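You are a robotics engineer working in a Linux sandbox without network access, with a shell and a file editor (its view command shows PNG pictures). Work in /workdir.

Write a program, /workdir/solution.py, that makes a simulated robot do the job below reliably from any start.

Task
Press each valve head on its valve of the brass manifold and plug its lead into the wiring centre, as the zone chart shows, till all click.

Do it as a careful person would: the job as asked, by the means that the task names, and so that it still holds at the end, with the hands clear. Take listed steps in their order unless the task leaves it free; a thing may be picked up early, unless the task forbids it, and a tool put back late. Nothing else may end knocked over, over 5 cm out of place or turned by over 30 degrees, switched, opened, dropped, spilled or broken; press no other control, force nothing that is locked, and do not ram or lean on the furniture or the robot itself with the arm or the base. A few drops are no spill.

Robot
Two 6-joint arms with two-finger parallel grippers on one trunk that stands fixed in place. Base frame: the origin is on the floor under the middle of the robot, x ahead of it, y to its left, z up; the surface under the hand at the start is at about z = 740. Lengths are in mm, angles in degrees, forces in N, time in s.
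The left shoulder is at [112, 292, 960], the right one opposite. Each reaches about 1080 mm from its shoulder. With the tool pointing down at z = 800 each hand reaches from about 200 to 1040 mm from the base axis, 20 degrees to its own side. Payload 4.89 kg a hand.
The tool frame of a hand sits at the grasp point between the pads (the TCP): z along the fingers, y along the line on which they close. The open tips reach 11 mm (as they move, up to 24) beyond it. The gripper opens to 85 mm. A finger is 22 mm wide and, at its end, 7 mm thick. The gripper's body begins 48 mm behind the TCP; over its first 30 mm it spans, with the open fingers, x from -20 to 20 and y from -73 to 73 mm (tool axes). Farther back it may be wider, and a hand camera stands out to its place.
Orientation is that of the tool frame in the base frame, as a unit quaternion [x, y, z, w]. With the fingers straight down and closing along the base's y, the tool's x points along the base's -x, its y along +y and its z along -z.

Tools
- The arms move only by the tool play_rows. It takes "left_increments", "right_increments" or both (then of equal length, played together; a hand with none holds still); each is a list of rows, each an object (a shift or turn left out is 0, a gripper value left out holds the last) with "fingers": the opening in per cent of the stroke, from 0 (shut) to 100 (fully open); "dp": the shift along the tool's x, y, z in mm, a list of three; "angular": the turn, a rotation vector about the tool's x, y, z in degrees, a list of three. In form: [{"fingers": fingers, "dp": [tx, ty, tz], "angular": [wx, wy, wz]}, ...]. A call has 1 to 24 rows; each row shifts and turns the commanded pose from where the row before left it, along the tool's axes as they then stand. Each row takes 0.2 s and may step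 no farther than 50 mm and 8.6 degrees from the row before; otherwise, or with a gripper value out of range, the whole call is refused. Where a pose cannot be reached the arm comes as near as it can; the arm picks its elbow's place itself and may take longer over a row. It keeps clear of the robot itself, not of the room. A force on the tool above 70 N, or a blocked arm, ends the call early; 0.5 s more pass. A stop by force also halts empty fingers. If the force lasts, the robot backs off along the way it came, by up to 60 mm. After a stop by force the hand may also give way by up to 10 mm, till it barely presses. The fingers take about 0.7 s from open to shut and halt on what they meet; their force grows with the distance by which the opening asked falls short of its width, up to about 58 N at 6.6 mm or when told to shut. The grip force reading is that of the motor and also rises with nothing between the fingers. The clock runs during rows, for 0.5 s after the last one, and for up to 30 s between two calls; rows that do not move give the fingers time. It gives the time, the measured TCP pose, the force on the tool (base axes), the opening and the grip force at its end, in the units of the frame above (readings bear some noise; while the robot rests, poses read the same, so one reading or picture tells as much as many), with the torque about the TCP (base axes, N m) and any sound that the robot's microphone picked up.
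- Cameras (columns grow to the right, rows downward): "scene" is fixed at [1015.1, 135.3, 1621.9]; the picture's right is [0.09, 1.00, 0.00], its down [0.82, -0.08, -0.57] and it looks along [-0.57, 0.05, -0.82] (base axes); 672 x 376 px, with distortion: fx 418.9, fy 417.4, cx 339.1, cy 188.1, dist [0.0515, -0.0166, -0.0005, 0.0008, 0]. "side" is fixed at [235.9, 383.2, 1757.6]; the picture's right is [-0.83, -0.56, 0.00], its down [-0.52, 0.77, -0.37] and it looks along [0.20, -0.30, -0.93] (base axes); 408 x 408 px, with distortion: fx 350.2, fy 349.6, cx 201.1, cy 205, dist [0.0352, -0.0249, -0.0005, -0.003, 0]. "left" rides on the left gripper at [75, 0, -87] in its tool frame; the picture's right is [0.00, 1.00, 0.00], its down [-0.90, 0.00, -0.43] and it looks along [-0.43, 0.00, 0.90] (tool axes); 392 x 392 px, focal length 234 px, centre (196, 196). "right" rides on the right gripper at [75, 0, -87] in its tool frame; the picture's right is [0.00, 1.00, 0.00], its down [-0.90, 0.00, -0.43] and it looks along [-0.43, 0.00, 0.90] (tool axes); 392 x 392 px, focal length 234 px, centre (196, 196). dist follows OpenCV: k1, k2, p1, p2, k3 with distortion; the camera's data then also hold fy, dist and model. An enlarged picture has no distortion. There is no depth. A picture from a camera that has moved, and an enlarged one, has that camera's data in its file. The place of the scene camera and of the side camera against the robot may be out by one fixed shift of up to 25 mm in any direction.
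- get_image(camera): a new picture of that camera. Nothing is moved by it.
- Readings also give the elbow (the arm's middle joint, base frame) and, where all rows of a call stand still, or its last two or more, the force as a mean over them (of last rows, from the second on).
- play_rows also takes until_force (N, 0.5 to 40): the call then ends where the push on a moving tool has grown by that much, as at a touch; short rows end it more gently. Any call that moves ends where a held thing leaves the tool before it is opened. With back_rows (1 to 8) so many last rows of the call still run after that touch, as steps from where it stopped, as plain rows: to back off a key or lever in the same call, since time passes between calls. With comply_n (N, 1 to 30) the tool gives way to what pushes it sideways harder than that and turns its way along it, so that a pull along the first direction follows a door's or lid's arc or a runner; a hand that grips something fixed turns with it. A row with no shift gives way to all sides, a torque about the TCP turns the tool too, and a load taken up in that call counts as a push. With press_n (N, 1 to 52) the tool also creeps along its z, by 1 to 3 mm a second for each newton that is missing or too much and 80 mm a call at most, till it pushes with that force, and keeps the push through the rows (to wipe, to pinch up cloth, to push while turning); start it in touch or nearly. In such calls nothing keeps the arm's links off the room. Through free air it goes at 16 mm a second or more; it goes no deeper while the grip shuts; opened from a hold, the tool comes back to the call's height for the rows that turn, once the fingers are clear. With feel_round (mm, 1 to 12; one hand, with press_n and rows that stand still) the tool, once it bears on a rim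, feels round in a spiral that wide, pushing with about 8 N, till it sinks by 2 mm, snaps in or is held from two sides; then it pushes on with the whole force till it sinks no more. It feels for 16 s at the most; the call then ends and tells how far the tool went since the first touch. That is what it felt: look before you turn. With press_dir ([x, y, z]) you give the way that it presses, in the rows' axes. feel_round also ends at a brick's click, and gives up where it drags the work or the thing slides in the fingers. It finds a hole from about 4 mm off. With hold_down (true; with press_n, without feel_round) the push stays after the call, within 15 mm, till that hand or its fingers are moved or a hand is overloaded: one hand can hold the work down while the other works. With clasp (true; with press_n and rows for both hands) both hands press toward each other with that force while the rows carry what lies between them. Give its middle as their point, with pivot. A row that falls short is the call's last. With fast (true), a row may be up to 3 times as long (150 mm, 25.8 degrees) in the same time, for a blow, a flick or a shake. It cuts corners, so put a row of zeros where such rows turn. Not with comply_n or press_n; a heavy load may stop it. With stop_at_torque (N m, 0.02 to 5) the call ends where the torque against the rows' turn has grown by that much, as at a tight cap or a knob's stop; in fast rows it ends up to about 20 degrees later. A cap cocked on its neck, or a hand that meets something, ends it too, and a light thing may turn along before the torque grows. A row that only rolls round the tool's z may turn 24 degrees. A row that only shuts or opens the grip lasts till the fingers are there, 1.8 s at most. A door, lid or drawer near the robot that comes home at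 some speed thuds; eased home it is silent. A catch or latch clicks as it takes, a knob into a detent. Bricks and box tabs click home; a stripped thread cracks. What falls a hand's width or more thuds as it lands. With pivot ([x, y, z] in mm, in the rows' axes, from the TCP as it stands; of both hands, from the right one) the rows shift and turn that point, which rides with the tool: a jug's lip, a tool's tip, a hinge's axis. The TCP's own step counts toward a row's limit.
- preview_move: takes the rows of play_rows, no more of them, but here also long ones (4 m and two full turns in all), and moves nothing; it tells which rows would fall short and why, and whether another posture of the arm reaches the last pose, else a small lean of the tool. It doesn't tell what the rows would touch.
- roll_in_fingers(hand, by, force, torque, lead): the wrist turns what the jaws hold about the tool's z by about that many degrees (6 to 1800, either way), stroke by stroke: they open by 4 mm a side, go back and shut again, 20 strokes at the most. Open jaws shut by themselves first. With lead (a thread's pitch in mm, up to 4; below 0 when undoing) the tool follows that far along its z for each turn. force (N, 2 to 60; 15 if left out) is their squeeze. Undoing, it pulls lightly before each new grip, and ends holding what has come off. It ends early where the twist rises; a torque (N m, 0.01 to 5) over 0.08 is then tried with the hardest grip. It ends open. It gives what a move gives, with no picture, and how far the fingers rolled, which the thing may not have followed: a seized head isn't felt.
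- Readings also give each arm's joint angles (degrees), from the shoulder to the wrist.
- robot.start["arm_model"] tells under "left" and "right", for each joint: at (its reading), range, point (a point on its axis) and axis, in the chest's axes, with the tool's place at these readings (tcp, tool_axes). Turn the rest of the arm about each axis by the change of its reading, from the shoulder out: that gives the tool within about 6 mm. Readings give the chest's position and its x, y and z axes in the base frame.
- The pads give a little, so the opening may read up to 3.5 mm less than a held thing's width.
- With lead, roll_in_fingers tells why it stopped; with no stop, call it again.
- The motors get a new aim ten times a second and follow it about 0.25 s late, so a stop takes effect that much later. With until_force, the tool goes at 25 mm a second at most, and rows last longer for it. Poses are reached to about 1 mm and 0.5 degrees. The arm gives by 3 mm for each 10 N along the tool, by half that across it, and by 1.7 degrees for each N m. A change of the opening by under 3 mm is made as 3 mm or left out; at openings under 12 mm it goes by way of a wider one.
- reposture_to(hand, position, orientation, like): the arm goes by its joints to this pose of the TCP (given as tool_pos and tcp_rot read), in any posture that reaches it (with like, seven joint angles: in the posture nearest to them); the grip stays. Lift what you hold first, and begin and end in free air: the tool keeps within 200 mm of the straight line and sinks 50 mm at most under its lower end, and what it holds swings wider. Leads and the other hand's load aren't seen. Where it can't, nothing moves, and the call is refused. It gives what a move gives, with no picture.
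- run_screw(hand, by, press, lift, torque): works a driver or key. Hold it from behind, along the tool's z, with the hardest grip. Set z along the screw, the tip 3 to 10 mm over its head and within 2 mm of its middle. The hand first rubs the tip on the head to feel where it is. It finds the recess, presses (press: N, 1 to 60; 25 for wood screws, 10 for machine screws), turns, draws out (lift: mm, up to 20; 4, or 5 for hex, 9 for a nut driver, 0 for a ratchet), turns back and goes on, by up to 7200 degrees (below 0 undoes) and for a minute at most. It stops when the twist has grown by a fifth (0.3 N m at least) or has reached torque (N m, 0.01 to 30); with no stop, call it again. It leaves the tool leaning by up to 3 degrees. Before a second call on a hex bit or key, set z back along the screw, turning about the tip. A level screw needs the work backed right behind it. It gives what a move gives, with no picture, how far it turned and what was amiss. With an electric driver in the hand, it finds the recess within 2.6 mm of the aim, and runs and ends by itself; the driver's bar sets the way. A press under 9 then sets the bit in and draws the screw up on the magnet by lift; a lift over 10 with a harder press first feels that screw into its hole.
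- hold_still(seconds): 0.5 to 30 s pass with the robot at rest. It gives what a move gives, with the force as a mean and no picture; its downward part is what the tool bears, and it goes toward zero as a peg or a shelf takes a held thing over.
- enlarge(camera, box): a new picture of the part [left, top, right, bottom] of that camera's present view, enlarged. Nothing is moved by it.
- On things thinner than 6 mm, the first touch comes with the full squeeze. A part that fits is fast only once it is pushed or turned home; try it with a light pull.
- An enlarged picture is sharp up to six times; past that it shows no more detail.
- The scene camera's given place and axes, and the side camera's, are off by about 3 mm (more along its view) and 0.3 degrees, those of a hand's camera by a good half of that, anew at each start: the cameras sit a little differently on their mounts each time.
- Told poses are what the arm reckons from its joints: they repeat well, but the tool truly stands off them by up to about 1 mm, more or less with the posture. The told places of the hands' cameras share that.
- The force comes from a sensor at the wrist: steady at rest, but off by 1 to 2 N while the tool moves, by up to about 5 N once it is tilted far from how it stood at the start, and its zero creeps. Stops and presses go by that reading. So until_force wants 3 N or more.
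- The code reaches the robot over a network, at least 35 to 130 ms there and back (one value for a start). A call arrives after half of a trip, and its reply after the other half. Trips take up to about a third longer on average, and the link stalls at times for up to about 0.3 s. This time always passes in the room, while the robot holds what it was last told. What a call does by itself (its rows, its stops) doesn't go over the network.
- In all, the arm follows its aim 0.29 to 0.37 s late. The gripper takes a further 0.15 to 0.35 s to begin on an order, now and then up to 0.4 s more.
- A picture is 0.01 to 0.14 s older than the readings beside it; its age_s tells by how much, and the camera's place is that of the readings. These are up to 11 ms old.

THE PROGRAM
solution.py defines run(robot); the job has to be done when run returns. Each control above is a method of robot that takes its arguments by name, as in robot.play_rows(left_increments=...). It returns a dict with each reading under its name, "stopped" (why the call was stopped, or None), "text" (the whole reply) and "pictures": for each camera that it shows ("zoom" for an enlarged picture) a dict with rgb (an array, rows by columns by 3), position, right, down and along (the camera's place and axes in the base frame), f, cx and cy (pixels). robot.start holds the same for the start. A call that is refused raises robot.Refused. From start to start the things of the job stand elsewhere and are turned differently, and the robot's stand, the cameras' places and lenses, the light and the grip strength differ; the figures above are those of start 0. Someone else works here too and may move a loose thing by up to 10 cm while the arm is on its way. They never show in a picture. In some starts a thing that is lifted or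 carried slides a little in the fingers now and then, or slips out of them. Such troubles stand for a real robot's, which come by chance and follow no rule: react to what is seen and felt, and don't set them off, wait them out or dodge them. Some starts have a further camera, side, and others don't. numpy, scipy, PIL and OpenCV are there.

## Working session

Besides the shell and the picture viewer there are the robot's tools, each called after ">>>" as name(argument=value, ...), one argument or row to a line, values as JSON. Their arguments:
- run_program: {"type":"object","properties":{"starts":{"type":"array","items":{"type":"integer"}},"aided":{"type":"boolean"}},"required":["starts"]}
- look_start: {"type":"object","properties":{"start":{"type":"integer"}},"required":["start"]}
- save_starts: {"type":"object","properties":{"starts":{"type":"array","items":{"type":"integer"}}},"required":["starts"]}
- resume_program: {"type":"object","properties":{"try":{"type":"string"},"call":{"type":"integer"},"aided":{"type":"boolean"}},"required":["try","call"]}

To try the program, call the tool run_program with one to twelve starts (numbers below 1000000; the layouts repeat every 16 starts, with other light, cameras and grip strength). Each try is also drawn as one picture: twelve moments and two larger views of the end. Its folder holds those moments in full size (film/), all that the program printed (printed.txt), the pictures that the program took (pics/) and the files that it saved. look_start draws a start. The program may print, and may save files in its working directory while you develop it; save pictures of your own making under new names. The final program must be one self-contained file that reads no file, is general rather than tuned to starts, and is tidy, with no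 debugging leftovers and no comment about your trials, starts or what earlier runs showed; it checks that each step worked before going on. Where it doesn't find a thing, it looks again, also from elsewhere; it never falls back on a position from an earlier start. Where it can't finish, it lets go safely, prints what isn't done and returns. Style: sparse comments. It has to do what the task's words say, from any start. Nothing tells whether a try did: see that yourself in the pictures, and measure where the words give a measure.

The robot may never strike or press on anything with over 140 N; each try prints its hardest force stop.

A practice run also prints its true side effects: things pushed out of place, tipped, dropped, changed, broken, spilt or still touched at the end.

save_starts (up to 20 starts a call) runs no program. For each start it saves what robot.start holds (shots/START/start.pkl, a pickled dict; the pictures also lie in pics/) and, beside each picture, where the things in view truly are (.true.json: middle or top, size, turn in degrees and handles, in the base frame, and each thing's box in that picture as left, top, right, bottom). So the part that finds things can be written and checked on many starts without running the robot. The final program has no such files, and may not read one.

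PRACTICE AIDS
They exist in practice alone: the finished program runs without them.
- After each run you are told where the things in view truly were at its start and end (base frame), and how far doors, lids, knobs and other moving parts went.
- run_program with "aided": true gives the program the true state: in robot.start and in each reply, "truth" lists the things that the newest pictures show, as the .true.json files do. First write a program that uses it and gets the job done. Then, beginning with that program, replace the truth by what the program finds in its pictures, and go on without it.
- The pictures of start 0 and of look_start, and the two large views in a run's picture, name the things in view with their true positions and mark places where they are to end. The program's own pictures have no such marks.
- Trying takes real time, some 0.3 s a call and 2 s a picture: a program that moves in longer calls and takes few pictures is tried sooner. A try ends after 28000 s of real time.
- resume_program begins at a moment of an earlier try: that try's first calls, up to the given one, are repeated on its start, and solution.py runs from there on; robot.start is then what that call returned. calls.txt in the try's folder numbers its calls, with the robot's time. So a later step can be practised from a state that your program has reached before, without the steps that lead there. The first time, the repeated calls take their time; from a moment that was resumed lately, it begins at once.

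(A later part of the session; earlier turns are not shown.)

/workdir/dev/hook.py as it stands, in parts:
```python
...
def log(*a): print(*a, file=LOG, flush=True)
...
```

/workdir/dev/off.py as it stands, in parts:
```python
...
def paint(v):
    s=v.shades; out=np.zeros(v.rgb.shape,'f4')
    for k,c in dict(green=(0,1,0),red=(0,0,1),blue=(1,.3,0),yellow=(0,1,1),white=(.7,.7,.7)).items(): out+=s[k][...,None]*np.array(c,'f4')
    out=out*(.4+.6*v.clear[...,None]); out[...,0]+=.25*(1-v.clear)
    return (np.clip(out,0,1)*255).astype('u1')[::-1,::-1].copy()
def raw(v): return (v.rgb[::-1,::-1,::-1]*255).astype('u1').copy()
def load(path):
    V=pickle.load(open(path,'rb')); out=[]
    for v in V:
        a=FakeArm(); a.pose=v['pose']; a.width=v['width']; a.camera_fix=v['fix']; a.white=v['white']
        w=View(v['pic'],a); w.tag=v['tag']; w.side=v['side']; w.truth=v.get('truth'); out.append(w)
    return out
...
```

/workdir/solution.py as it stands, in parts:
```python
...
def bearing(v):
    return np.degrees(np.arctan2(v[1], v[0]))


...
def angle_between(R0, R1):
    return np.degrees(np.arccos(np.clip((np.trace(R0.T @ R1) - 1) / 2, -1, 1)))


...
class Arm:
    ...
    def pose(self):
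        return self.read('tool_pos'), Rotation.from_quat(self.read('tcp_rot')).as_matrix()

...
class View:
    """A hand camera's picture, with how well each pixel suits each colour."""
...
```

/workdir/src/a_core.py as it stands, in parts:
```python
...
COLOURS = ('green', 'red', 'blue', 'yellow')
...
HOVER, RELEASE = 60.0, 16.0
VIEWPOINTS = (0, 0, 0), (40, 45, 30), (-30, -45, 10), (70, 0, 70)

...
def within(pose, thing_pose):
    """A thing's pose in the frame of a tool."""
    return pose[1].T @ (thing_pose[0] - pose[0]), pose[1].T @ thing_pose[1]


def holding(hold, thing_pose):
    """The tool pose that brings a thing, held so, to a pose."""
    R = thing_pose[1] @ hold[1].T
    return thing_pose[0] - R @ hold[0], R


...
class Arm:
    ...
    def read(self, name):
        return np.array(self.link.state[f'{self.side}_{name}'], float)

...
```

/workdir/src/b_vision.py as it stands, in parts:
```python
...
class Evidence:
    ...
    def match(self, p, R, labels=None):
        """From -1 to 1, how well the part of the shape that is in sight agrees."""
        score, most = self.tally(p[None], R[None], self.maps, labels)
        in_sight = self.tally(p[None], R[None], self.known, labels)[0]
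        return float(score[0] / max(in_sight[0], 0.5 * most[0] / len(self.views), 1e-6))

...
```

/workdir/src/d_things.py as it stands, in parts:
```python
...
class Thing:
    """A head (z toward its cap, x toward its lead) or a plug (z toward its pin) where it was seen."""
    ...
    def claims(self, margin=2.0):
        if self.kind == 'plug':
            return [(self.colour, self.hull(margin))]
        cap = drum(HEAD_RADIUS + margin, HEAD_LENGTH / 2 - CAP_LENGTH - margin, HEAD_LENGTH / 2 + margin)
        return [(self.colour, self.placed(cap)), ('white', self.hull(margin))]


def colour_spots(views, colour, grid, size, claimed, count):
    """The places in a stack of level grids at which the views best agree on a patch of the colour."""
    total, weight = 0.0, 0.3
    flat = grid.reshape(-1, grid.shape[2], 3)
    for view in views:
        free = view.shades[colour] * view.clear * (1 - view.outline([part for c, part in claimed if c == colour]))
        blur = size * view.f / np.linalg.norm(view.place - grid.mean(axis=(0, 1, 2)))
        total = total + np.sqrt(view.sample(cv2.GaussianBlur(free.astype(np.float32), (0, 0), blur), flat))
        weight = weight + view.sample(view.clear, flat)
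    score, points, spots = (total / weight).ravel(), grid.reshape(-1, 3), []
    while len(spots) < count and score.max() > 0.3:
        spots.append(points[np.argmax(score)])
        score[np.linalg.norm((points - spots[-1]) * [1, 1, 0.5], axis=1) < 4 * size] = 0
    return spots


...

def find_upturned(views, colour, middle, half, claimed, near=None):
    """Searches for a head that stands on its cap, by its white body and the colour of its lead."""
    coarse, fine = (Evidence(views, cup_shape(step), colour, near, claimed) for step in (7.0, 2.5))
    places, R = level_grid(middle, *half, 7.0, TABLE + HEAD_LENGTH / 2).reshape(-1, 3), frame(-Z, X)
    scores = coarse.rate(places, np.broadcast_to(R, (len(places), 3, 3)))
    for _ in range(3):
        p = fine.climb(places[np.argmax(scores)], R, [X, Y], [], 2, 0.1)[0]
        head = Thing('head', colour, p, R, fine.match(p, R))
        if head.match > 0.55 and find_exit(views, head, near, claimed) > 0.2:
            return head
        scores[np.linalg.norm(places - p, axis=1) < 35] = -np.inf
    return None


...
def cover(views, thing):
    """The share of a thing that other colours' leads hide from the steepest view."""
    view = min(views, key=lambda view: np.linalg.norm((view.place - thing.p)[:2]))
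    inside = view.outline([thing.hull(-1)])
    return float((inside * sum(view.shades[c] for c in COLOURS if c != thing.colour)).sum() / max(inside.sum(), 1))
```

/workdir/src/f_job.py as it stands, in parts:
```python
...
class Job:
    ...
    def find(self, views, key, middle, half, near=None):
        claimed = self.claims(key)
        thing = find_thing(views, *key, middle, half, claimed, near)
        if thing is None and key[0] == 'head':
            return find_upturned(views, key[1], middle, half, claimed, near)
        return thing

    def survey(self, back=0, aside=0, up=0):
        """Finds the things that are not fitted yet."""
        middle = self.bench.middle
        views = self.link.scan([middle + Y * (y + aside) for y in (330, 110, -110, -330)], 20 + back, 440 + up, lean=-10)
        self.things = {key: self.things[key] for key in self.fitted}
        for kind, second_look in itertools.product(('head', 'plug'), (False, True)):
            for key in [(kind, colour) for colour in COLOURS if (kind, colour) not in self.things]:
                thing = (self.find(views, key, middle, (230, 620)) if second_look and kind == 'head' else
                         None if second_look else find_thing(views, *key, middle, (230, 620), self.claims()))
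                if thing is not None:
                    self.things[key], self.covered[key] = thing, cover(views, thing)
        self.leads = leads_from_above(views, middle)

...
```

```bash
cd /workdir && cat dev/hook.py dev/e7.py dev/off.py dev/mont.py tmp/p.py tmp/t2.py; ls runs/011_start17 shots/0; cat shots/0/pics/*scene*.true.json | head -80
```

```text
# ---- dev hooks
import pickle, traceback, time
np.set_printoptions(precision=1, suppress=True, linewidth=200)
LOG = open('log.txt', 'w')
def log(*a): print(*a, file=LOG, flush=True)
ALL = []
_vi = View.__init__
def _init(s, picture, arm):
    _vi(s, picture, arm)
    import inspect
    s.n = len(ALL)
    ALL.append(dict(pic=picture, side=arm.side, pose=arm.pose, width=arm.width, fix=arm.camera_fix.copy(), white=arm.white.copy(),
                    tag='/'.join(f.function for f in inspect.stack(0)[2:7]), truth=TRUTH(arm.link.robot)))
View.__init__ = _init
def TRUTH(robot): return None
def spy(name, show=lambda a, r: r, owner=None):
    f = getattr(owner, name) if owner else globals()[name]
    def g(*a, **k):
        t = time.process_time()
        try: r = f(*a, **k)
        except Setback as e:
            log(name, 'SETBACK', e); raise
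        log(name, show(a, r), '(%.1fs)' % (time.process_time() - t)); return r
    if owner: setattr(owner, name, g)
    else: globals()[name] = g
spy('find_fixed', lambda a, r: (r[0], round(bearing(r[1][:, 1]) - 90, 1)))
spy('match', lambda a, r: round(r, 2), Evidence)
spy('fit_row', lambda a, r: (np.array(list(a[0].values()))[:, :2].round(1).tolist(), r[0], round(bearing(r[1][:, 0]), 2)))
spy('pair_up', lambda a, r: (r, (np.array(a[0]) @ np.array(a[1]).T * 10).round().astype(int).tolist()))
spy('calibrate', lambda a, r: r.round(2).tolist())
for n in ('find_fixtures', 'measure_manifold', 'measure_box', 'read_assignment'): spy(n, lambda a, r: 'ok', Bench)
def run(robot):
    link = Link(robot)
    try:
        b = Bench(link)
        log(b.valves, b.sockets)
        mid = (b.manifold[0] + b.box[0]) / 2
        link.scan([np.array([b.manifold[0][0] - 170, mid[1] + y, TABLE]) for y in (330, 110, -110, -330)], 0, 440, lean=-10)
    except Exception:
        log(traceback.format_exc()); print('EXC')
    pickle.dump(ALL, open('views.pkl', 'wb'))
import pickle,glob,sys,time
for f in sorted(glob.glob('/workdir/src/[a-y]_*.py')): exec(compile(open(f).read(),f,'exec'))
np.set_printoptions(precision=1,suppress=True,linewidth=200)
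class FakeArm:
    def __init__(s): s.camera_fix=np.zeros(6); s.white=np.ones(3)
def mk(v,arms):
    a=arms[v['side']]; a.pose=v['pose']; a.width=v['width']; w=View(v['pic'],a); w.tag=v['tag']; w.side=v['side']; return w
def dataset(s,cal=True):
    V,T,_=pickle.load(open(f'/workdir/runs/007_start{s}/views.pkl','rb'))
    arms={k:FakeArm() for k in('left','right')}
    for k,g in(('left',1),('right',-1)):
        arms[k].white=white_point([mk(v,arms) for v in V if v['side']==k and v['tag'] in('over','cal')])
        if cal: arms[k].camera_fix=calibrate([mk(v,arms) for v in V if v['side']==k and v['tag']=='cal'],np.array([450,g*130,740.]))
    return [mk(v,arms) for v in V],T,arms
def paint(v):
    s=v.shades; out=np.zeros(v.rgb.shape,'f4')
    for k,c in dict(green=(0,1,0),red=(0,0,1),blue=(1,.3,0),yellow=(0,1,1),white=(.7,.7,.7)).items(): out+=s[k][...,None]*np.array(c,'f4')
    out=out*(.4+.6*v.clear[...,None]); out[...,0]+=.25*(1-v.clear)
    return (np.clip(out,0,1)*255).astype('u1')[::-1,::-1].copy()
def raw(v): return (v.rgb[::-1,::-1,::-1]*255).astype('u1').copy()
def load(path):
    V=pickle.load(open(path,'rb')); out=[]
    for v in V:
        a=FakeArm(); a.pose=v['pose']; a.width=v['width']; a.camera_fix=v['fix']; a.white=v['white']
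        w=View(v['pic'],a); w.tag=v['tag']; w.side=v['side']; w.truth=v.get('truth'); out.append(w)
    return out
MAN={0:(625,250),1:(725,150),2:(675,200),3:(675,150),4:(625,100),5:(625,150),6:(625,100),7:(625,100),8:(625,200),9:(625,200),10:(525,150),11:(625,50),12:(625,100)}
def tname(kind,colour): return f'{colour} valve head' if kind=='head' else f'{colour} zone plug'
def draw(v,things):
    im=(v.rgb[:,:,::-1]*255).astype('u1').copy(); k=2; im=cv2.resize(im,None,fx=k,fy=k,interpolation=cv2.INTER_CUBIC)
    for t in things:
        if t is None: continue
        P=lambda x:np.round((v.project(x)+.5)*k-.5).astype('i4')
        cv2.polylines(im,[cv2.convexHull(P(t.hull()))],True,(255,0,255),1)
        cv2.line(im,tuple(P(t.p).tolist()),tuple(P(t.p+t.axis*35).tolist()),(255,255,0),1)
        if t.kind=='head':
            b=t.p+t.axis*STUB_LEVEL; cv2.line(im,tuple(P(b+t.R[:,0]*21).tolist()),tuple(P(b+t.R[:,0]*42).tolist()),(0,0,0),2)
    return im[::-1,::-1]
import sys,cv2,numpy as np
# usage: mont.py out cols scale rot files...
out,cols,sc,rot=sys.argv[1],int(sys.argv[2]),float(sys.argv[3]),int(sys.argv[4])
ims=[]
for f in sys.argv[5:]:
    i=cv2.imread(f)
    if rot: i=i[::-1,::-1]
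    i=cv2.resize(i,None,fx=sc,fy=sc,interpolation=cv2.INTER_CUBIC if sc>1 else cv2.INTER_AREA)
    cv2.putText(i,f.split('/')[-1][:-4],(3,12),0,0.45,(255,0,255),1)
    ims.append(i)
H=max(i.shape[0] for i in ims);W=max(i.shape[1] for i in ims)
ims=[cv2.copyMakeBorder(i,0,H-i.shape[0],0,W-i.shape[1],0) for i in ims]
while len(ims)%cols: ims.append(np.zeros_like(ims[0]))
cv2.imwrite(out,np.vstack([np.hstack(ims[k:k+cols]) for k in range(0,len(ims),cols)]))
exec(open('dev/off.py').read())
class R0:
    def __init__(s,k): s.start=pickle.load(open(f'shots/{k}/start.pkl','rb'))
for run,s in (('011',17),('011',19),('011',20),('011',26),('010',27),('010',28)):
    if len(sys.argv)>1 and str(s) not in sys.argv: continue
    V=load(f'runs/{run}_start{s}/views.pkl')[-4:]; m=np.array([*MAN[s%16],740.])
    link=Link(R0(s%16)); link.scan=lambda *a,**k:V
    b=Bench.__new__(Bench); b.link=link; b.manifold=(m,np.eye(3)); b.box=(m-[25,350,0],np.eye(3)); b.chart=(m+[200,-100,139],CHART_TILT); b.edge=m[0]-340
    b.valves=dict(zip(COLOURS,m+VALVES)); b.sockets=dict(zip(COLOURS,(b.box[0]+SOCKETS)[[2,0,3,1]])); b.lay_out()
    j=Job.__new__(Job); j.link,j.bench=link,b; j.things, j.leads, j.covered, j.fitted = {}, {}, {}, set(); j.failures, j.tried = Counter(), []
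    t0=time.time(); j.survey(); print('==',s,'%.1f'%(time.time()-t0))
    for key,t in j.things.items():
        t0=time.time(); pl=j.planner(key)
        try:
            P=pl.plan(link.arms); hold=within(P.grasp,(t.p,t.R)); g=holding(hold,P.goal)
            print(key,t.p,'cov %.2f'%j.covered[key],P.arm.side,P.purpose,'cost %.0f'%P.cost,'open',P.opening,'tilt %.0f->%.0f'%tuple(np.degrees(np.arccos(-r[2,2])) for r in(P.grasp[1],g[1])),P.goal[0],[v[3] for v in pl.viewpoints(P.arm)],'%.1fs'%(time.time()-t0))
        except Setback as e: print(key,t.p,e)
exec(open('dev/off.py').read())
ims=[]
for run,s in (('011',17),('011',19),('011',20),('011',26),('010',27),('010',28)):
    V=load(f'runs/{run}_start{s}/views.pkl')[-4:]; m=np.array([*MAN[s%16],740.])
    claimed=[('yellow',m+box_corners((-22,-155,20),(22,155,90))),('white',m+box_corners((-25,-470,18),(50,-230,80)))]
    things=[]; t0=time.time(); line=''
    for kind in('head','plug'):
        for c in COLOURS:
            th=find_thing(V,kind,c,m+[-150,-175,0],(220,560),claimed)
            line+=f' {c[0]}{kind[0]} '+('NONE' if th is None else '%.2f z%.0f t%.0f'%(th.match,th.p[2]-740,np.degrees(np.arccos(th.axis[2]))))
            if th: claimed=claimed+th.claims(); things.append(th)
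    print(s,line,'%.1fs'%(time.time()-t0))
    for c in COLOURS:
        t0=time.time(); th=find_upturned(V,c,m+[-150,-175,0],(220,560),claimed)
        if th: print('  upturned',c,th.p,th.match,bearing(th.R[:,0]),find_exit(V,th,None,claimed),time.time()-t0)
runs/011_start17:
calls.txt
film
film.png
log.txt
pics
printed.txt
solution.py
views.pkl

shots/0:
pics
start.pkl
{"time_s": 0.0, "things": [{"name": "green valve lead", "centre": [416.0, 373.0, 745.0], "corners": [[373.0, 473.0, 742.0], [419.0, 217.0, 756.0], [445.0, 227.0, 751.0], [436.0, 470.0, 742.0]], "top_z": 756.0, "box": [345, 158, 449, 195]}, {"name": "green valve head", "centre": [392.0, 198.0, 761.0], "size": [43.0, 43.0, 52.0], "yaw": 1.0, "tilt": 91, "foot_top_z": [736.0, 787.0], "box": [325, 162, 348, 182]}, {"name": "green zone plug", "centre": [349.0, 294.0, 748.0], "size": [16.0, 16.0, 48.0], "yaw": 159.0, "tilt": 90, "foot_top_z": [740.0, 756.0], "box": [363, 154, 381, 163]}, {"name": "red valve lead", "centre": [454.0, -135.0, 744.0], "corners": [[405.0, -250.0, 742.0], [441.0, -257.0, 744.0], [499.0, -16.0, 756.0], [464.0, -18.0, 750.0]], "top_z": 756.0, "box": [147, 191, 252, 224]}, {"name": "red valve head", "centre": [532.0, -9.0, 761.0], "size": [43.0, 43.0, 52.0], "yaw": 158.0, "tilt": 90, "foot_top_z": [736.0, 787.0], "box": [237, 214, 265, 238]}, {"name": "red zone plug", "centre": [487.0, 7.0, 748.0], "size": [16.0, 16.0, 48.0], "yaw": -2.0, "tilt": 90, "foot_top_z": [740.0, 756.0], "box": [250, 208, 270, 217]}, {"name": "blue valve lead", "centre": [298.0, -46.0, 727.0], "corners": [[235.0, -124.0, 672.0], [271.0, -140.0, 730.0], [376.0, 103.0, 764.0], [363.0, 105.0, 766.0]], "top_z": 769.0, "box": [209, 150, 300, 172]}, {"name": "blue valve head", "centre": [409.0, 109.0, 762.0], "size":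 [43.0, 43.0, 52.0], "yaw": -21.0, "tilt": 90, "foot_top_z": [738.0, 785.0], "box": [288, 167, 313, 190]}, {"name": "blue zone plug", "centre": [374.0, 18.0, 748.0], "size": [16.0, 16.0, 48.0], "yaw": -28.0, "tilt": 90, "foot_top_z": [740.0, 756.0], "box": [256, 169, 273, 179]}, {"name": "yellow valve lead", "centre": [434.0, 231.0, 745.0], "corners": [[347.0, 73.0, 763.0], [371.0, 69.0, 755.0], [524.0, 301.0, 742.0], [389.0, 325.0, 742.0]], "top_z": 763.0, "box": [282, 159, 398, 222]}, {"name": "yellow valve head", "centre": [315.0, 101.0, 762.0], "size": [43.0, 43.0, 52.0], "yaw": 114.0, "tilt": 90, "foot_top_z": [739.0, 784.0], "box": [285, 139, 308, 163]}, {"name": "yellow zone plug", "centre": [517.0, 166.0, 748.0], "size": [16.0, 16.0, 48.0], "yaw": 175.0, "tilt": 90, "foot_top_z": [740.0, 756.0], "box": [317, 214, 338, 222]}]}
```

View /workdir/start0/pics/000_scene.png

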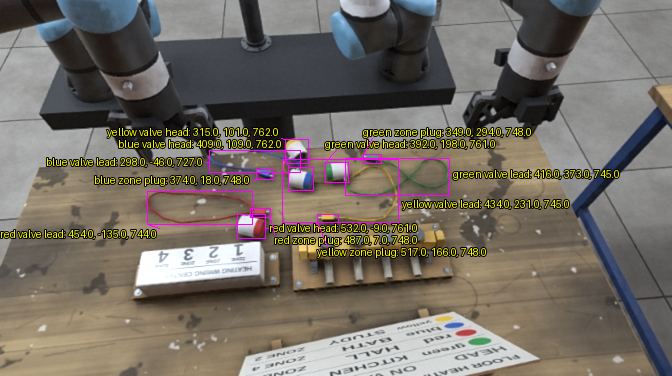

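```bash
cd /workdir && cat > tmp/q.py <<'EOF'
exec(open('dev/off.py').read())
for run,s in (('011',17),('011',20),('010',27)):
    A=load(f'runs/{run}_start{s}/views.pkl'); V=A[-4:]
    print(open(f'runs/{run}_start{s}/log.txt').read()[:600])
    im=np.vstack([np.hstack([raw(v) for v in V]),np.hstack([paint(v) for v in V])])
    cv2.imwrite(f'tmp/s{s}.png',im)
EOF
python3 tmp/q.py; python3 dev/mont.py tmp/a.png 1 1 0 tmp/s17.png tmp/s27.png
```

```text
match 0.75 (0.0s)
find_fixed (array([935.9, -63.1, 879. ]), np.float64(0.1)) (0.3s)
match 0.79 (0.0s)
find_fixed (array([727. , 149.4, 740. ]), np.float64(0.0)) (1.4s)
match 0.74 (0.0s)
find_fixed (array([ 701.9, -200.3,  740. ]), np.float64(-0.5)) (0.9s)
find_fixtures ok (2.9s)
calibrate [0.53, -1.44, -1.43, -0.07, -0.04, 0.11] (0.3s)
match 0.83 (0.0s)
match 0.9 (0.0s)
match 0.9 (0.0s)
match 0.84 (0.0s)
fit_row ([[725.2, 242.9], [725.2, 181.0], [725.5, 119.2], [725.5, 57.2]], array([725.3, 150.1, 740. ]), np.float64(0.09)) (0.0s)
measure_manifold ok (0.1s)
calibrate [-0.01, 0.29, -0.35, -0.23
match 0.77 (0.0s)
find_fixed (array([ 819.9, -104. ,  879. ]), np.float64(-7.0)) (0.3s)
match 0.81 (0.0s)
find_fixed (array([627.7, 100.3, 740. ]), np.float64(0.0)) (1.3s)
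match 0.83 (0.0s)
find_fixed (array([ 601.4, -249.4,  740. ]), np.float64(-0.4)) (0.9s)
find_fixtures ok (2.8s)
calibrate [0.55, -1.51, -2.74, 0.03, 0.02, -0.01] (0.2s)
match 0.84 (0.0s)
match 0.9 (0.0s)
match 0.9 (0.0s)
match 0.83 (0.0s)
fit_row ([[624.2, 193.4], [624.3, 131.5], [624.0, 69.6], [624.2, 7.6]], array([624.2, 100.5, 740. ]), np.float64(-0.03)) (0.0s)
measure_manifold ok (0.1s)
calibrate [1.37, -2.31, 0.52, -0.2
match 0.85 (0.0s)
find_fixed (array([861. ,  21.8, 879. ]), np.float64(-13.6)) (0.2s)
match 0.78 (0.0s)
find_fixed (array([627.2,  50. , 740. ]), np.float64(0.3)) (1.1s)
match 0.81 (0.0s)
find_fixed (array([ 601.4, -300. ,  740. ]), np.float64(-0.1)) (0.7s)
find_fixtures ok (2.4s)
calibrate [1.7, -0.45, -0.22, -0.05, -0.11, -0.05] (0.1s)
match 0.86 (0.0s)
match 0.9 (0.0s)
match 0.9 (0.0s)
match 0.83 (0.0s)
fit_row ([[624.0, 143.2], [624.2, 81.5], [624.2, 19.8], [624.4, -42.1]], array([624.2,  50.6, 740. ]), np.float64(0.13)) (0.0s)
measure_manifold ok (0.1s)
calibrate [1.02, -0.38, 0.42, 0.05,
```

View /workdir/tmp/a.png

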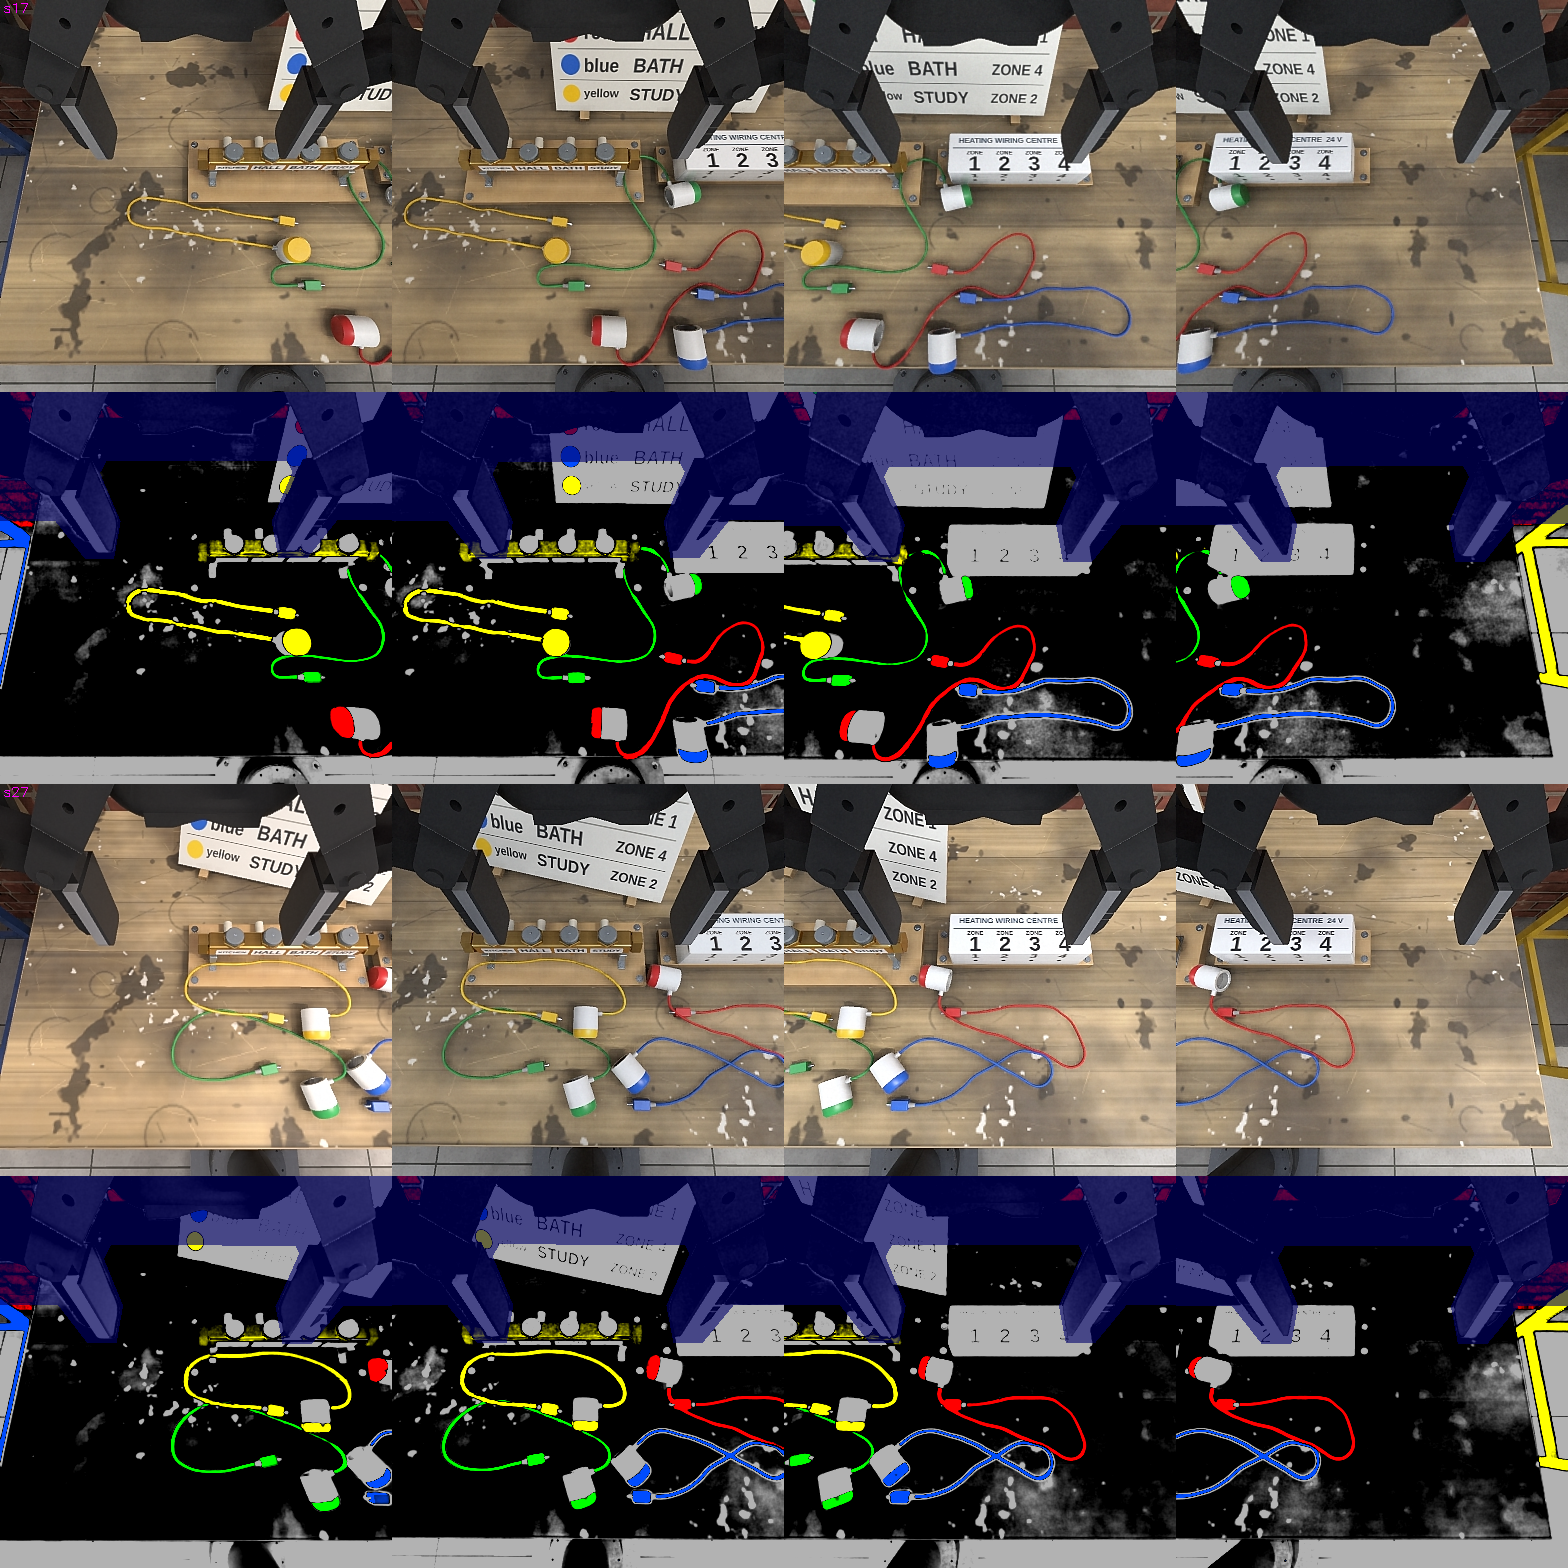

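```bash
cd /workdir && python3 - <<'EOF'
import re
p='src/d_things.py'; s=open(p).read()
s=s.replace("score, points, spots = (total / weight).ravel(), grid.reshape(-1, 3), []","score, points, spots = (total / np.maximum(weight, 2.3)).ravel(), grid.reshape(-1, 3), []")
open(p,'w').write(s)
p='src/f_job.py'; s=open(p).read()
old=s[s.index("        for kind, second_look in itertools.product"):s.index("        self.leads = leads_from_above")]
new='''        searches = [('head', find_thing), ('head', find_upturned), ('plug', find_thing)]
        for (kind, search), colour in itertools.product(searches, COLOURS):
            if (kind, colour) not in self.things:
                thing = search(views, kind, colour, middle, SEARCH_HALF, self.claims())
                if thing is not None:
                    self.things[kind, colour], self.covered[kind, colour] = thing, cover(views, thing)
'''
s=s.replace(old,new)
s=s.replace("return find_upturned(views, key[1], middle, half, claimed, near)","return find_upturned(views, *key, middle, half, claimed, near)")
open(p,'w').write(s)
p='src/d_things.py'; s=open(p).read()
s=s.replace("def find_upturned(views, colour, middle, half, claimed, near=None):","def find_upturned(views, kind, colour, middle, half, claimed, near=None):")
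s=s.replace("head = Thing('head', colour, p, R, fine.match(p, R))","head = Thing(kind, colour, p, R, fine.match(p, R))")
open(p,'w').write(s)
p='src/a_core.py'; s=open(p).read()
s=s.replace("VIEWPOINTS = (0","SEARCH_HALF = 230, 500\nVIEWPOINTS = (0")
open(p,'w').write(s)
EOF
python3 tmp/p.py
```

```text
== 17 6.9
('head', 'green') [673.3 -92.4 761.3] there is no room to grasp the green head
('head', 'red') [445.9  54.  761.3] cov 0.00 left stand cost 109 open 60.6 tilt 40->50 [585.  35. 766.] [-75, -30, 15] 0.8s
('head', 'blue') [423.3 -75.7 761.3] cov 0.00 left stand cost 115 open 60.6 tilt 40->50 [585.  25. 766.] [-75, -30, 15] 0.9s
('head', 'yellow') [571.2 138.1 766. ] cov 0.00 left fit cost 2 open 60.6 tilt 0->0 [725.  57. 856.] [-75, -30, 15] 0.9s
('plug', 'green') [513.3 105.5 748. ] cov 0.00 left lay cost 122 open 34.0 tilt 15->15 [575.  35. 748.] [-75, -30, 15] 0.3s
('plug', 'red') [544.2 -64.1 748. ] cov 0.00 left lay cost 85 open 34.0 tilt 12->12 [575. -75. 748.] [-75, -30, 15] 0.9s
('plug', 'blue') [ 498.3 -114.1  748. ] cov 0.00 left fit cost 15 open 34.0 tilt 30->30 [ 686.  -275.   784.4] [-75, -30, 15] 0.4s
('plug', 'yellow') [625.3 137.6 748. ] cov 0.00 left fit cost 34 open 25.0 tilt 30->30 [ 686.  -175.   784.4] [-75, -30, 15] 0.2s
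== 19 5.7
('head', 'red') [604.4 -63.3 761.3] cov 0.00 left lay cost 250 open 61.0 tilt 0->0 [515.   15.  761.3] [-75, -30, 15] 0.6s
('head', 'blue') [345.  -61.2 761.3] cov 0.00 left stand cost 117 open 60.6 tilt 40->50 [515. 175. 766.] [-75, -30, 15] 1.4s
('head', 'yellow') [390.1  64.4 761.3] cov 0.00 right stand cost 111 open 60.6 tilt 40->50 [515. 175. 766.] [-75, -30, 15] 1.4s
('head', 'green') [ 491.9 -131.8  766. ] cov 0.00 right lay cost 209 open 60.6 tilt 45->45 [ 505.  -165.   761.3] [-75, -30, 15] 0.7s
('plug', 'green') [458.  84. 748.] cov 0.00 left fit cost 17 open 34.0 tilt 30->30 [ 636.  -225.   784.4] [-75, -30, 15] 0.4s
('plug', 'red') [559.4 -79.1 748. ] there is no room to grasp the red plug
('plug', 'blue') [439.6 -88.2 748. ] cov 0.00 left lay cost 103 open 34.0 tilt 15->15 [ 535. -235.  748.] [-75, -30, 15] 1.1s
('plug', 'yellow') [566.8  87.4 749.5] cov 0.00 left fit cost 36 open 25.0 tilt 27->20 [ 636.  -175.   784.4] [-75, -30, 15] 0.2s
== 20 5.3
('head', 'green') [378.8 143.1 766. ] cov 0.00 left fit cost 4 open 60.6 tilt 0->0 [625. 193. 856.] [-75, -30, 15] 1.1s
('head', 'red') [574.2 -91.7 761.3] cov 0.00 left lay cost 243 open 70.0 tilt 0->0 [ 465.  -225.   761.3] [-75, -30, 15] 0.8s
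('head', 'blue') [422.4 -73.  761.3] cov 0.00 right stand cost 148 open 60.6 tilt 20->70 [405. -45. 766.] [-75, -30, 15] 0.8s
('head', 'yellow') [495.4 -21.6 761.3] cov 0.00 right stand cost 150 open 60.6 tilt 20->70 [435.  25. 766.] [-75, -30, 15] 0.8s
('plug', 'green') [428.  122.8 748. ] cov 0.00 left fit cost 35 open 25.0 tilt 42->42 [ 586.  -275.   784.4] [-75, -30, 15] 0.2s
('plug', 'red') [ 510.5 -132.9  748. ] cov 0.00 left fit cost 16 open 34.0 tilt 30->30 [ 586.  -175.   784.4] [-75, -30, 15] 0.4s
('plug', 'blue') [ 388.5 -140.7  748. ] cov 0.00 left fit cost 13 open 34.0 tilt 30->30 [ 586.  -325.   784.4] [-75, -30, 15] 0.4s
('plug', 'yellow') [504.8  64.3 748. ] cov 0.00 left fit cost 15 open 34.0 tilt 30->30 [ 586.  -225.   784.4] [-75, -30, 15] 0.4s
== 26 5.1
('head', 'green') [338.   27.1 761.3] cov 0.00 left stand cost 129 open 60.6 tilt 20->70 [355.  25. 766.] [-75, -30, 15] 0.7s
('head', 'red') [ 471.3 -127.9  761.3] cov 0.00 left lay cost 242 open 70.0 tilt 15->nan [ 305.  -255.   761.3] [-75, -30, 15] 0.8s
('head', 'blue') [236.9 -66.  761.3] cov 0.00 right stand cost 126 open 60.6 tilt 40->50 [ 305. -255.  766.] [-75, -30, 15] 0.8s
('head', 'yellow') [247.5  56.4 761.3] cov 0.00 right stand cost 134 open 60.6 tilt 40->50 [405.  75. 766.] [-45, 0, 45] 0.9s
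('plug', 'green') [326.2 125.  748. ] cov 0.01 right fit cost 20 open 34.0 tilt 12->12 [ 486.  -225.   784.4] [-75, -30, 15] 0.4s
('plug', 'red') [ 414.3 -150.6  748. ] cov 0.29 right lay cost 147 open 25.0 tilt 45->45 [ 305. -255.  748.] [-75, -30, 15] 0.6s
('plug', 'blue') [ 316.  -110.9  748. ] cov 0.00 left fit cost 13 open 34.0 tilt 30->30 [ 486.  -275.   784.4] [-75, -30, 15] 0.3s
('plug', 'yellow') [394.2 162.  749.1] cov 0.00 left lay cost 122 open 34.0 tilt 19->15 [385. 195. 748.] [-75, -30, 15] 0.6s
== 27 5.6
('head', 'green') [371.1   2.7 761.3] cov 0.00 left stand cost 112 open 60.6 tilt 40->50 [475. 165. 766.] [-75, -30, 15] 0.9s
('head', 'red') [ 572.8 -148.9  761.3] there is no room to grasp the red head
('head', 'blue') [405.3 -82.4 761.3] cov 0.00 left stand cost 109 open 60.6 tilt 40->50 [435. -95. 766.] [-75, -30, 15] 0.8s
('head', 'yellow') [488.6  -5.9 761.3] cov 0.00 right stand cost 122 open 60.6 tilt 30->60 [485. -35. 766.] [-75, -30, 15] 0.9s
('plug', 'green') [413.9  80.2 748. ] cov 0.00 right fit cost 13 open 34.0 tilt 30->30 [ 586.  -325.   784.4] [-75, -30, 15] 0.4s
('plug', 'red') [ 509.3 -182.9  749. ] there is no room to grasp the red plug
('plug', 'blue') [356.  -99.5 748. ] cov 0.00 left fit cost 48 open 25.0 tilt 42->42 [ 586.  -375.   784.4] [-75, -30, 15] 0.1s
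('plug', 'yellow') [500.9  60.7 747.2] there is no room to grasp the yellow plug
== 28 5.8
('head', 'green') [329.8  21.5 761.3] cov 0.00 right stand cost 111 open 60.6 tilt 40->50 [425. 165. 766.] [-75, -30, 15] 1.5s
('head', 'red') [ 525.2 -120.8  761.3] cov 0.00 left lay cost 195 open 60.6 tilt 20->20 [485.  -65.  761.3] [-75, -30, 15] 1.0s
('head', 'blue') [354.4 -71.9 761.3] cov 0.00 left stand cost 115 open 60.6 tilt 40->50 [435. -45. 766.] [-75, -30, 15] 0.8s
('head', 'yellow') [500.9  31.3 761.3] cov 0.00 left stand cost 108 open 60.6 tilt 40->50 [485. -15. 766.] [-75, -30, 15] 1.0s
('plug', 'green') [413.8  44.8 748. ] cov 0.00 left fit cost 15 open 34.0 tilt 42->42 [ 586.  -275.   784.4] [-75, -30, 15] 0.5s
('plug', 'red') [ 477.5 -153.6  750.6] cov 0.00 right fit cost 46 open 25.0 tilt 42->42 [ 586.  -175.   784.4] [-75, -30, 15] 0.1s
('plug', 'blue') [ 401.8 -132.7  751.5] there is no room to grasp the blue plug
('plug', 'yellow') [499.3 105.3 750.5] cov 0.00 left fit cost 26 open 34.0 tilt 30->30 [ 586.  -225.   784.4] [-75, -30, 15] 0.2s/workdir/tmp/p.py:16: RuntimeWarning: invalid value encountered in arccos
  print(key,t.p,'cov %.2f'%j.covered[key],P.arm.side,P.purpose,'cost %.0f'%P.cost,'open',P.opening,'tilt %.0f->%.0f'%tuple(np.degrees(np.arccos(-r[2,2])) for r in(P.grasp[1],g[1])),P.goal[0],[v[3] for v in pl.viewpoints(P.arm)],'%.1fs'%(time.time()-t0))
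```

```bash
cd /workdir && cat > dev/hook2.py <<'EOF'

# ---- dev hooks
import pickle, traceback, time, inspect as _inspect
np.set_printoptions(precision=1, suppress=True, linewidth=200)
LOG = open('log.txt', 'w')
TR = open('trace.txt', 'w')
def log(*a):
    print(*a, file=LOG, flush=True); print('#', *a, file=TR, flush=True)
ALL, TRUE, NCALL = [], {}, [0]
class Proxy:
    def __init__(s, r): s.r, s.start, s.Refused = r, r.start, r.Refused; s.note(r.start)
    def note(s, out):
        s.fresh = {}
        for t in out.get('truth') or []:
            if 'name' in t: TRUE[t['name']] = t; s.fresh[t['name']] = t
    def __getattr__(s, name):
        def call(**k):
            out = getattr(s.r, name)(**k); NCALL[0] += 1; s.note(out)
            if name == 'play_rows':
                side = 'left' if 'left_increments' in k else 'right'
                o = {a: b for a, b in k.items() if 'increments' not in a}
                print(NCALL[0], '%.0f' % out['t'], _inspect.stack(0)[4].function if len(_inspect.stack(0)) > 4 else '', side[0], len(k[side + '_increments']), o or '', np.array(out[side + '_tool_pos']), 'F', np.array(out[side + '_contact_force']),
                      'w', out[side + '_gripper_width'], out['stopped'] or '', out.get('heard') or '', file=TR, flush=True)
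                if out['stopped']: log('   stop @%d' % NCALL[0], out['stopped'], np.array(out[side + '_contact_force']))
                if out.get('heard'): log('   heard @%d' % NCALL[0], out['heard'], np.array(out[side + '_contact_force']))
            return out
        return call
_vi = View.__init__
def _init(s, picture, arm):
    _vi(s, picture, arm)
    s.n = len(ALL)
    ALL.append(dict(pic=picture, side=arm.side, pose=arm.pose, width=arm.width, fix=arm.camera_fix.copy(), white=arm.white.copy(), call=NCALL[0],
                    tag='/'.join(f.function for f in _inspect.stack(0)[2:7]), truth=dict(arm.link.robot.fresh)))
View.__init__ = _init
def spy(name, show=lambda a, r: r, owner=None, before=None):
    f = getattr(owner, name) if owner else globals()[name]
    def g(*a, **k):
        t = time.process_time()
        if before: log(name, '@%d v%d' % (NCALL[0], len(ALL)), before(a))
        try: r = f(*a, **k)
        except Setback as e:
            log(name, '@%d v%d' % (NCALL[0], len(ALL)), 'SETBACK', e); raise
        text = show(a, r) if show else None
        if text is not None: log(name, '@%d v%d' % (NCALL[0], len(ALL)), text, '(%.1fs)' % (time.process_time() - t) if time.process_time() - t > 2 else '')
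        return r
    if owner: setattr(owner, name, g)
    else: globals()[name] = g
def true_of(t): return TRUE.get(f'{t.colour} valve head' if t.kind == 'head' else f'{t.colour} zone plug')
def tilt(R): return round(float(np.degrees(np.arccos(np.clip(R[2, 2], -1, 1)))))
def err(t, p=None):
    T = true_of(t)
    return '' if not T else 'err %s T%s/%s' % ((t.p if p is None else p) - T['centre'], T.get('tilt', 0), T.get('yaw'))
def tell(t): return 'None' if t is None else '%s %s tilt %d ax %.0f ex %.0f m %.2f %s' % (t.name, t.p, tilt(t.R), bearing(t.axis), bearing(t.R[:, 0]), t.match, err(t))
spy('__init__', lambda a, r: (a[0].manifold[0], a[0].box[0], a[0].chart[0], a[0].edge, round(bearing(a[0].manifold[1][:, 0]), 2), round(bearing(a[0].box[1][:, 0]), 2)), Bench)
for n in ('find_fixtures', 'measure_manifold', 'measure_box', 'read_assignment'): spy(n, None, Bench)
spy('survey', lambda a, r: '; '.join('%s%s %s t%d' % (k[1][0], k[0][0], t.p.round().astype(int), tilt(t.R)) + ('' if not true_of(t) or np.linalg.norm(t.p - true_of(t)['centre']) < 5 else ' !' + str(true_of(t)['centre'])) for k, t in a[0].things.items() if k not in a[0].fitted), Job)
spy('find', lambda a, r: tell(r), Job)
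spy('install', None, Job, lambda a: '======== %s' % (a[1],))
spy('inspect', lambda a, r: 'fitted %d' % len(a[0].fitted), Job)
def _plan(a):
    P = a[0].plan; g = holding(within(P.grasp, (P.thing.p, P.thing.R)), P.goal)
    return '%s %s cost %.0f open %.0f tilt %d->%d goal %s' % (P.arm.side, P.purpose, P.cost, P.opening, 180 - tilt(P.grasp[1]), 180 - tilt(g[1]), P.goal[0])
spy('run', None, Errand, _plan)
spy('sight', lambda a, r: 'd %s ang %.1f m %.2f w %.1f | expected %s | seen %s' % (r[0] - a[1], angle_between(r[1], a[2]), r[2], a[0].arm.width, err(a[0].thing, a[1]), err(a[0].thing, r[0])), Errand)
spy('press', lambda a, r: '%s off %s F %s' % (r, a[0].arm.pose[0] - a[1], a[0].arm.force), Errand)
_run = run
def run(robot):
    try: _run(Proxy(robot))
    except Exception:
        log(traceback.format_exc()); print('EXC', traceback.format_exc()[-300:])
    log('calls', NCALL[0], 'views', len(ALL))
    pickle.dump(ALL, open('views.pkl', 'wb'))
EOF
cat > mk.sh <<'EOF'
#!/bin/bash
cd /workdir; if [ "$1" = final ]; then cat src/*.py > solution.py; else cat src/*.py dev/hook2.py > solution.py; fi; python3 -m py_compile solution.py && echo built $(wc -l < solution.py)
EOF
chmod +x mk.sh; ./mk.sh; df -h /workdir | tail -1
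```

```text
built 1610
/dev/vda        252G  2.1G   80G   3% /
```

>>> run_program(
  starts=[0],
  aided=true,
)

```text
start 0: the program ran to its end; ended at 1577 s after 973 calls; force stops 0; side effects: none; picture: runs/012_start0/film.png
truly, at the start (base frame, mm): green valve lead middle [416.0, 373.0, 745.0]; green valve head middle [392.0, 198.0, 761.0], turned 1.0 degrees; green zone plug middle [349.0, 294.0, 748.0], turned 159.0 degrees; red valve lead middle [454.0, -135.0, 744.0]; red valve head middle [532.0, -9.0, 761.0], turned 158.0 degrees; red zone plug middle [487.0, 7.0, 748.0], turned -2.0 degrees; blue valve lead middle [298.0, -46.0, 727.0]; blue valve head middle [409.0, 109.0, 762.0], turned -21.0 degrees; blue zone plug middle [374.0, 18.0, 748.0], turned -28.0 degrees; yellow valve lead middle [434.0, 231.0, 745.0]; yellow valve head middle [315.0, 101.0, 762.0], turned 114.0 degrees; yellow zone plug middle [517.0, 166.0, 748.0], turned 175.0 degrees
truly, at the end (base frame, mm): green valve lead middle [540.0, 83.0, 778.0]; green valve head middle [625.0, 343.0, 856.0], turned -54.0 degrees; green zone plug middle [585.0, -125.0, 784.0], turned -91.0 degrees; red valve lead middle [519.0, 73.0, 772.0]; red valve head middle [625.0, 281.0, 856.0], turned -55.0 degrees; red zone plug middle [585.0, -25.0, 785.0], turned -90.0 degrees; blue valve lead middle [590.0, 45.0, 777.0]; blue valve head middle [625.0, 219.0, 856.0], turned -56.0 degrees; blue zone plug middle [581.0, -69.0, 748.0], turned 66.0 degrees; yellow valve lead middle [518.0, 150.0, 763.0]; yellow valve head middle [625.0, 157.0, 856.0], turned -55.0 degrees; yellow zone plug middle [551.0, 141.0, 748.0], turned -175.0 degrees
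Trying again: the red plug does not go home
Trying again: the yellow plug does not go home
Trying again: there is no room to grasp the red plug
Trying again: the red plug sits askew in the fingers
Trying again: there is no room to grasp the blue plug
Trying again: there is no room to grasp the blue plug
Trying again: there is no room to grasp the blue plug
Trying again: there is no room to grasp the blue plug
Trying again: there is no room to grasp the blue plug
Trying again: there is no room to grasp the yellow plug
Trying again: there is no room to grasp the blue plug
Trying again: there is no room to grasp the blue plug
Trying again: there is no room to grasp the blue plug
Trying again: there is no room to grasp the yellow plug
Trying again: there is no room to grasp the yellow plug
Trying again: there is no room to grasp the yellow plug
Trying again: there is no room to grasp the yellow plug
Not done: the blue plug, the yellow plug.
```

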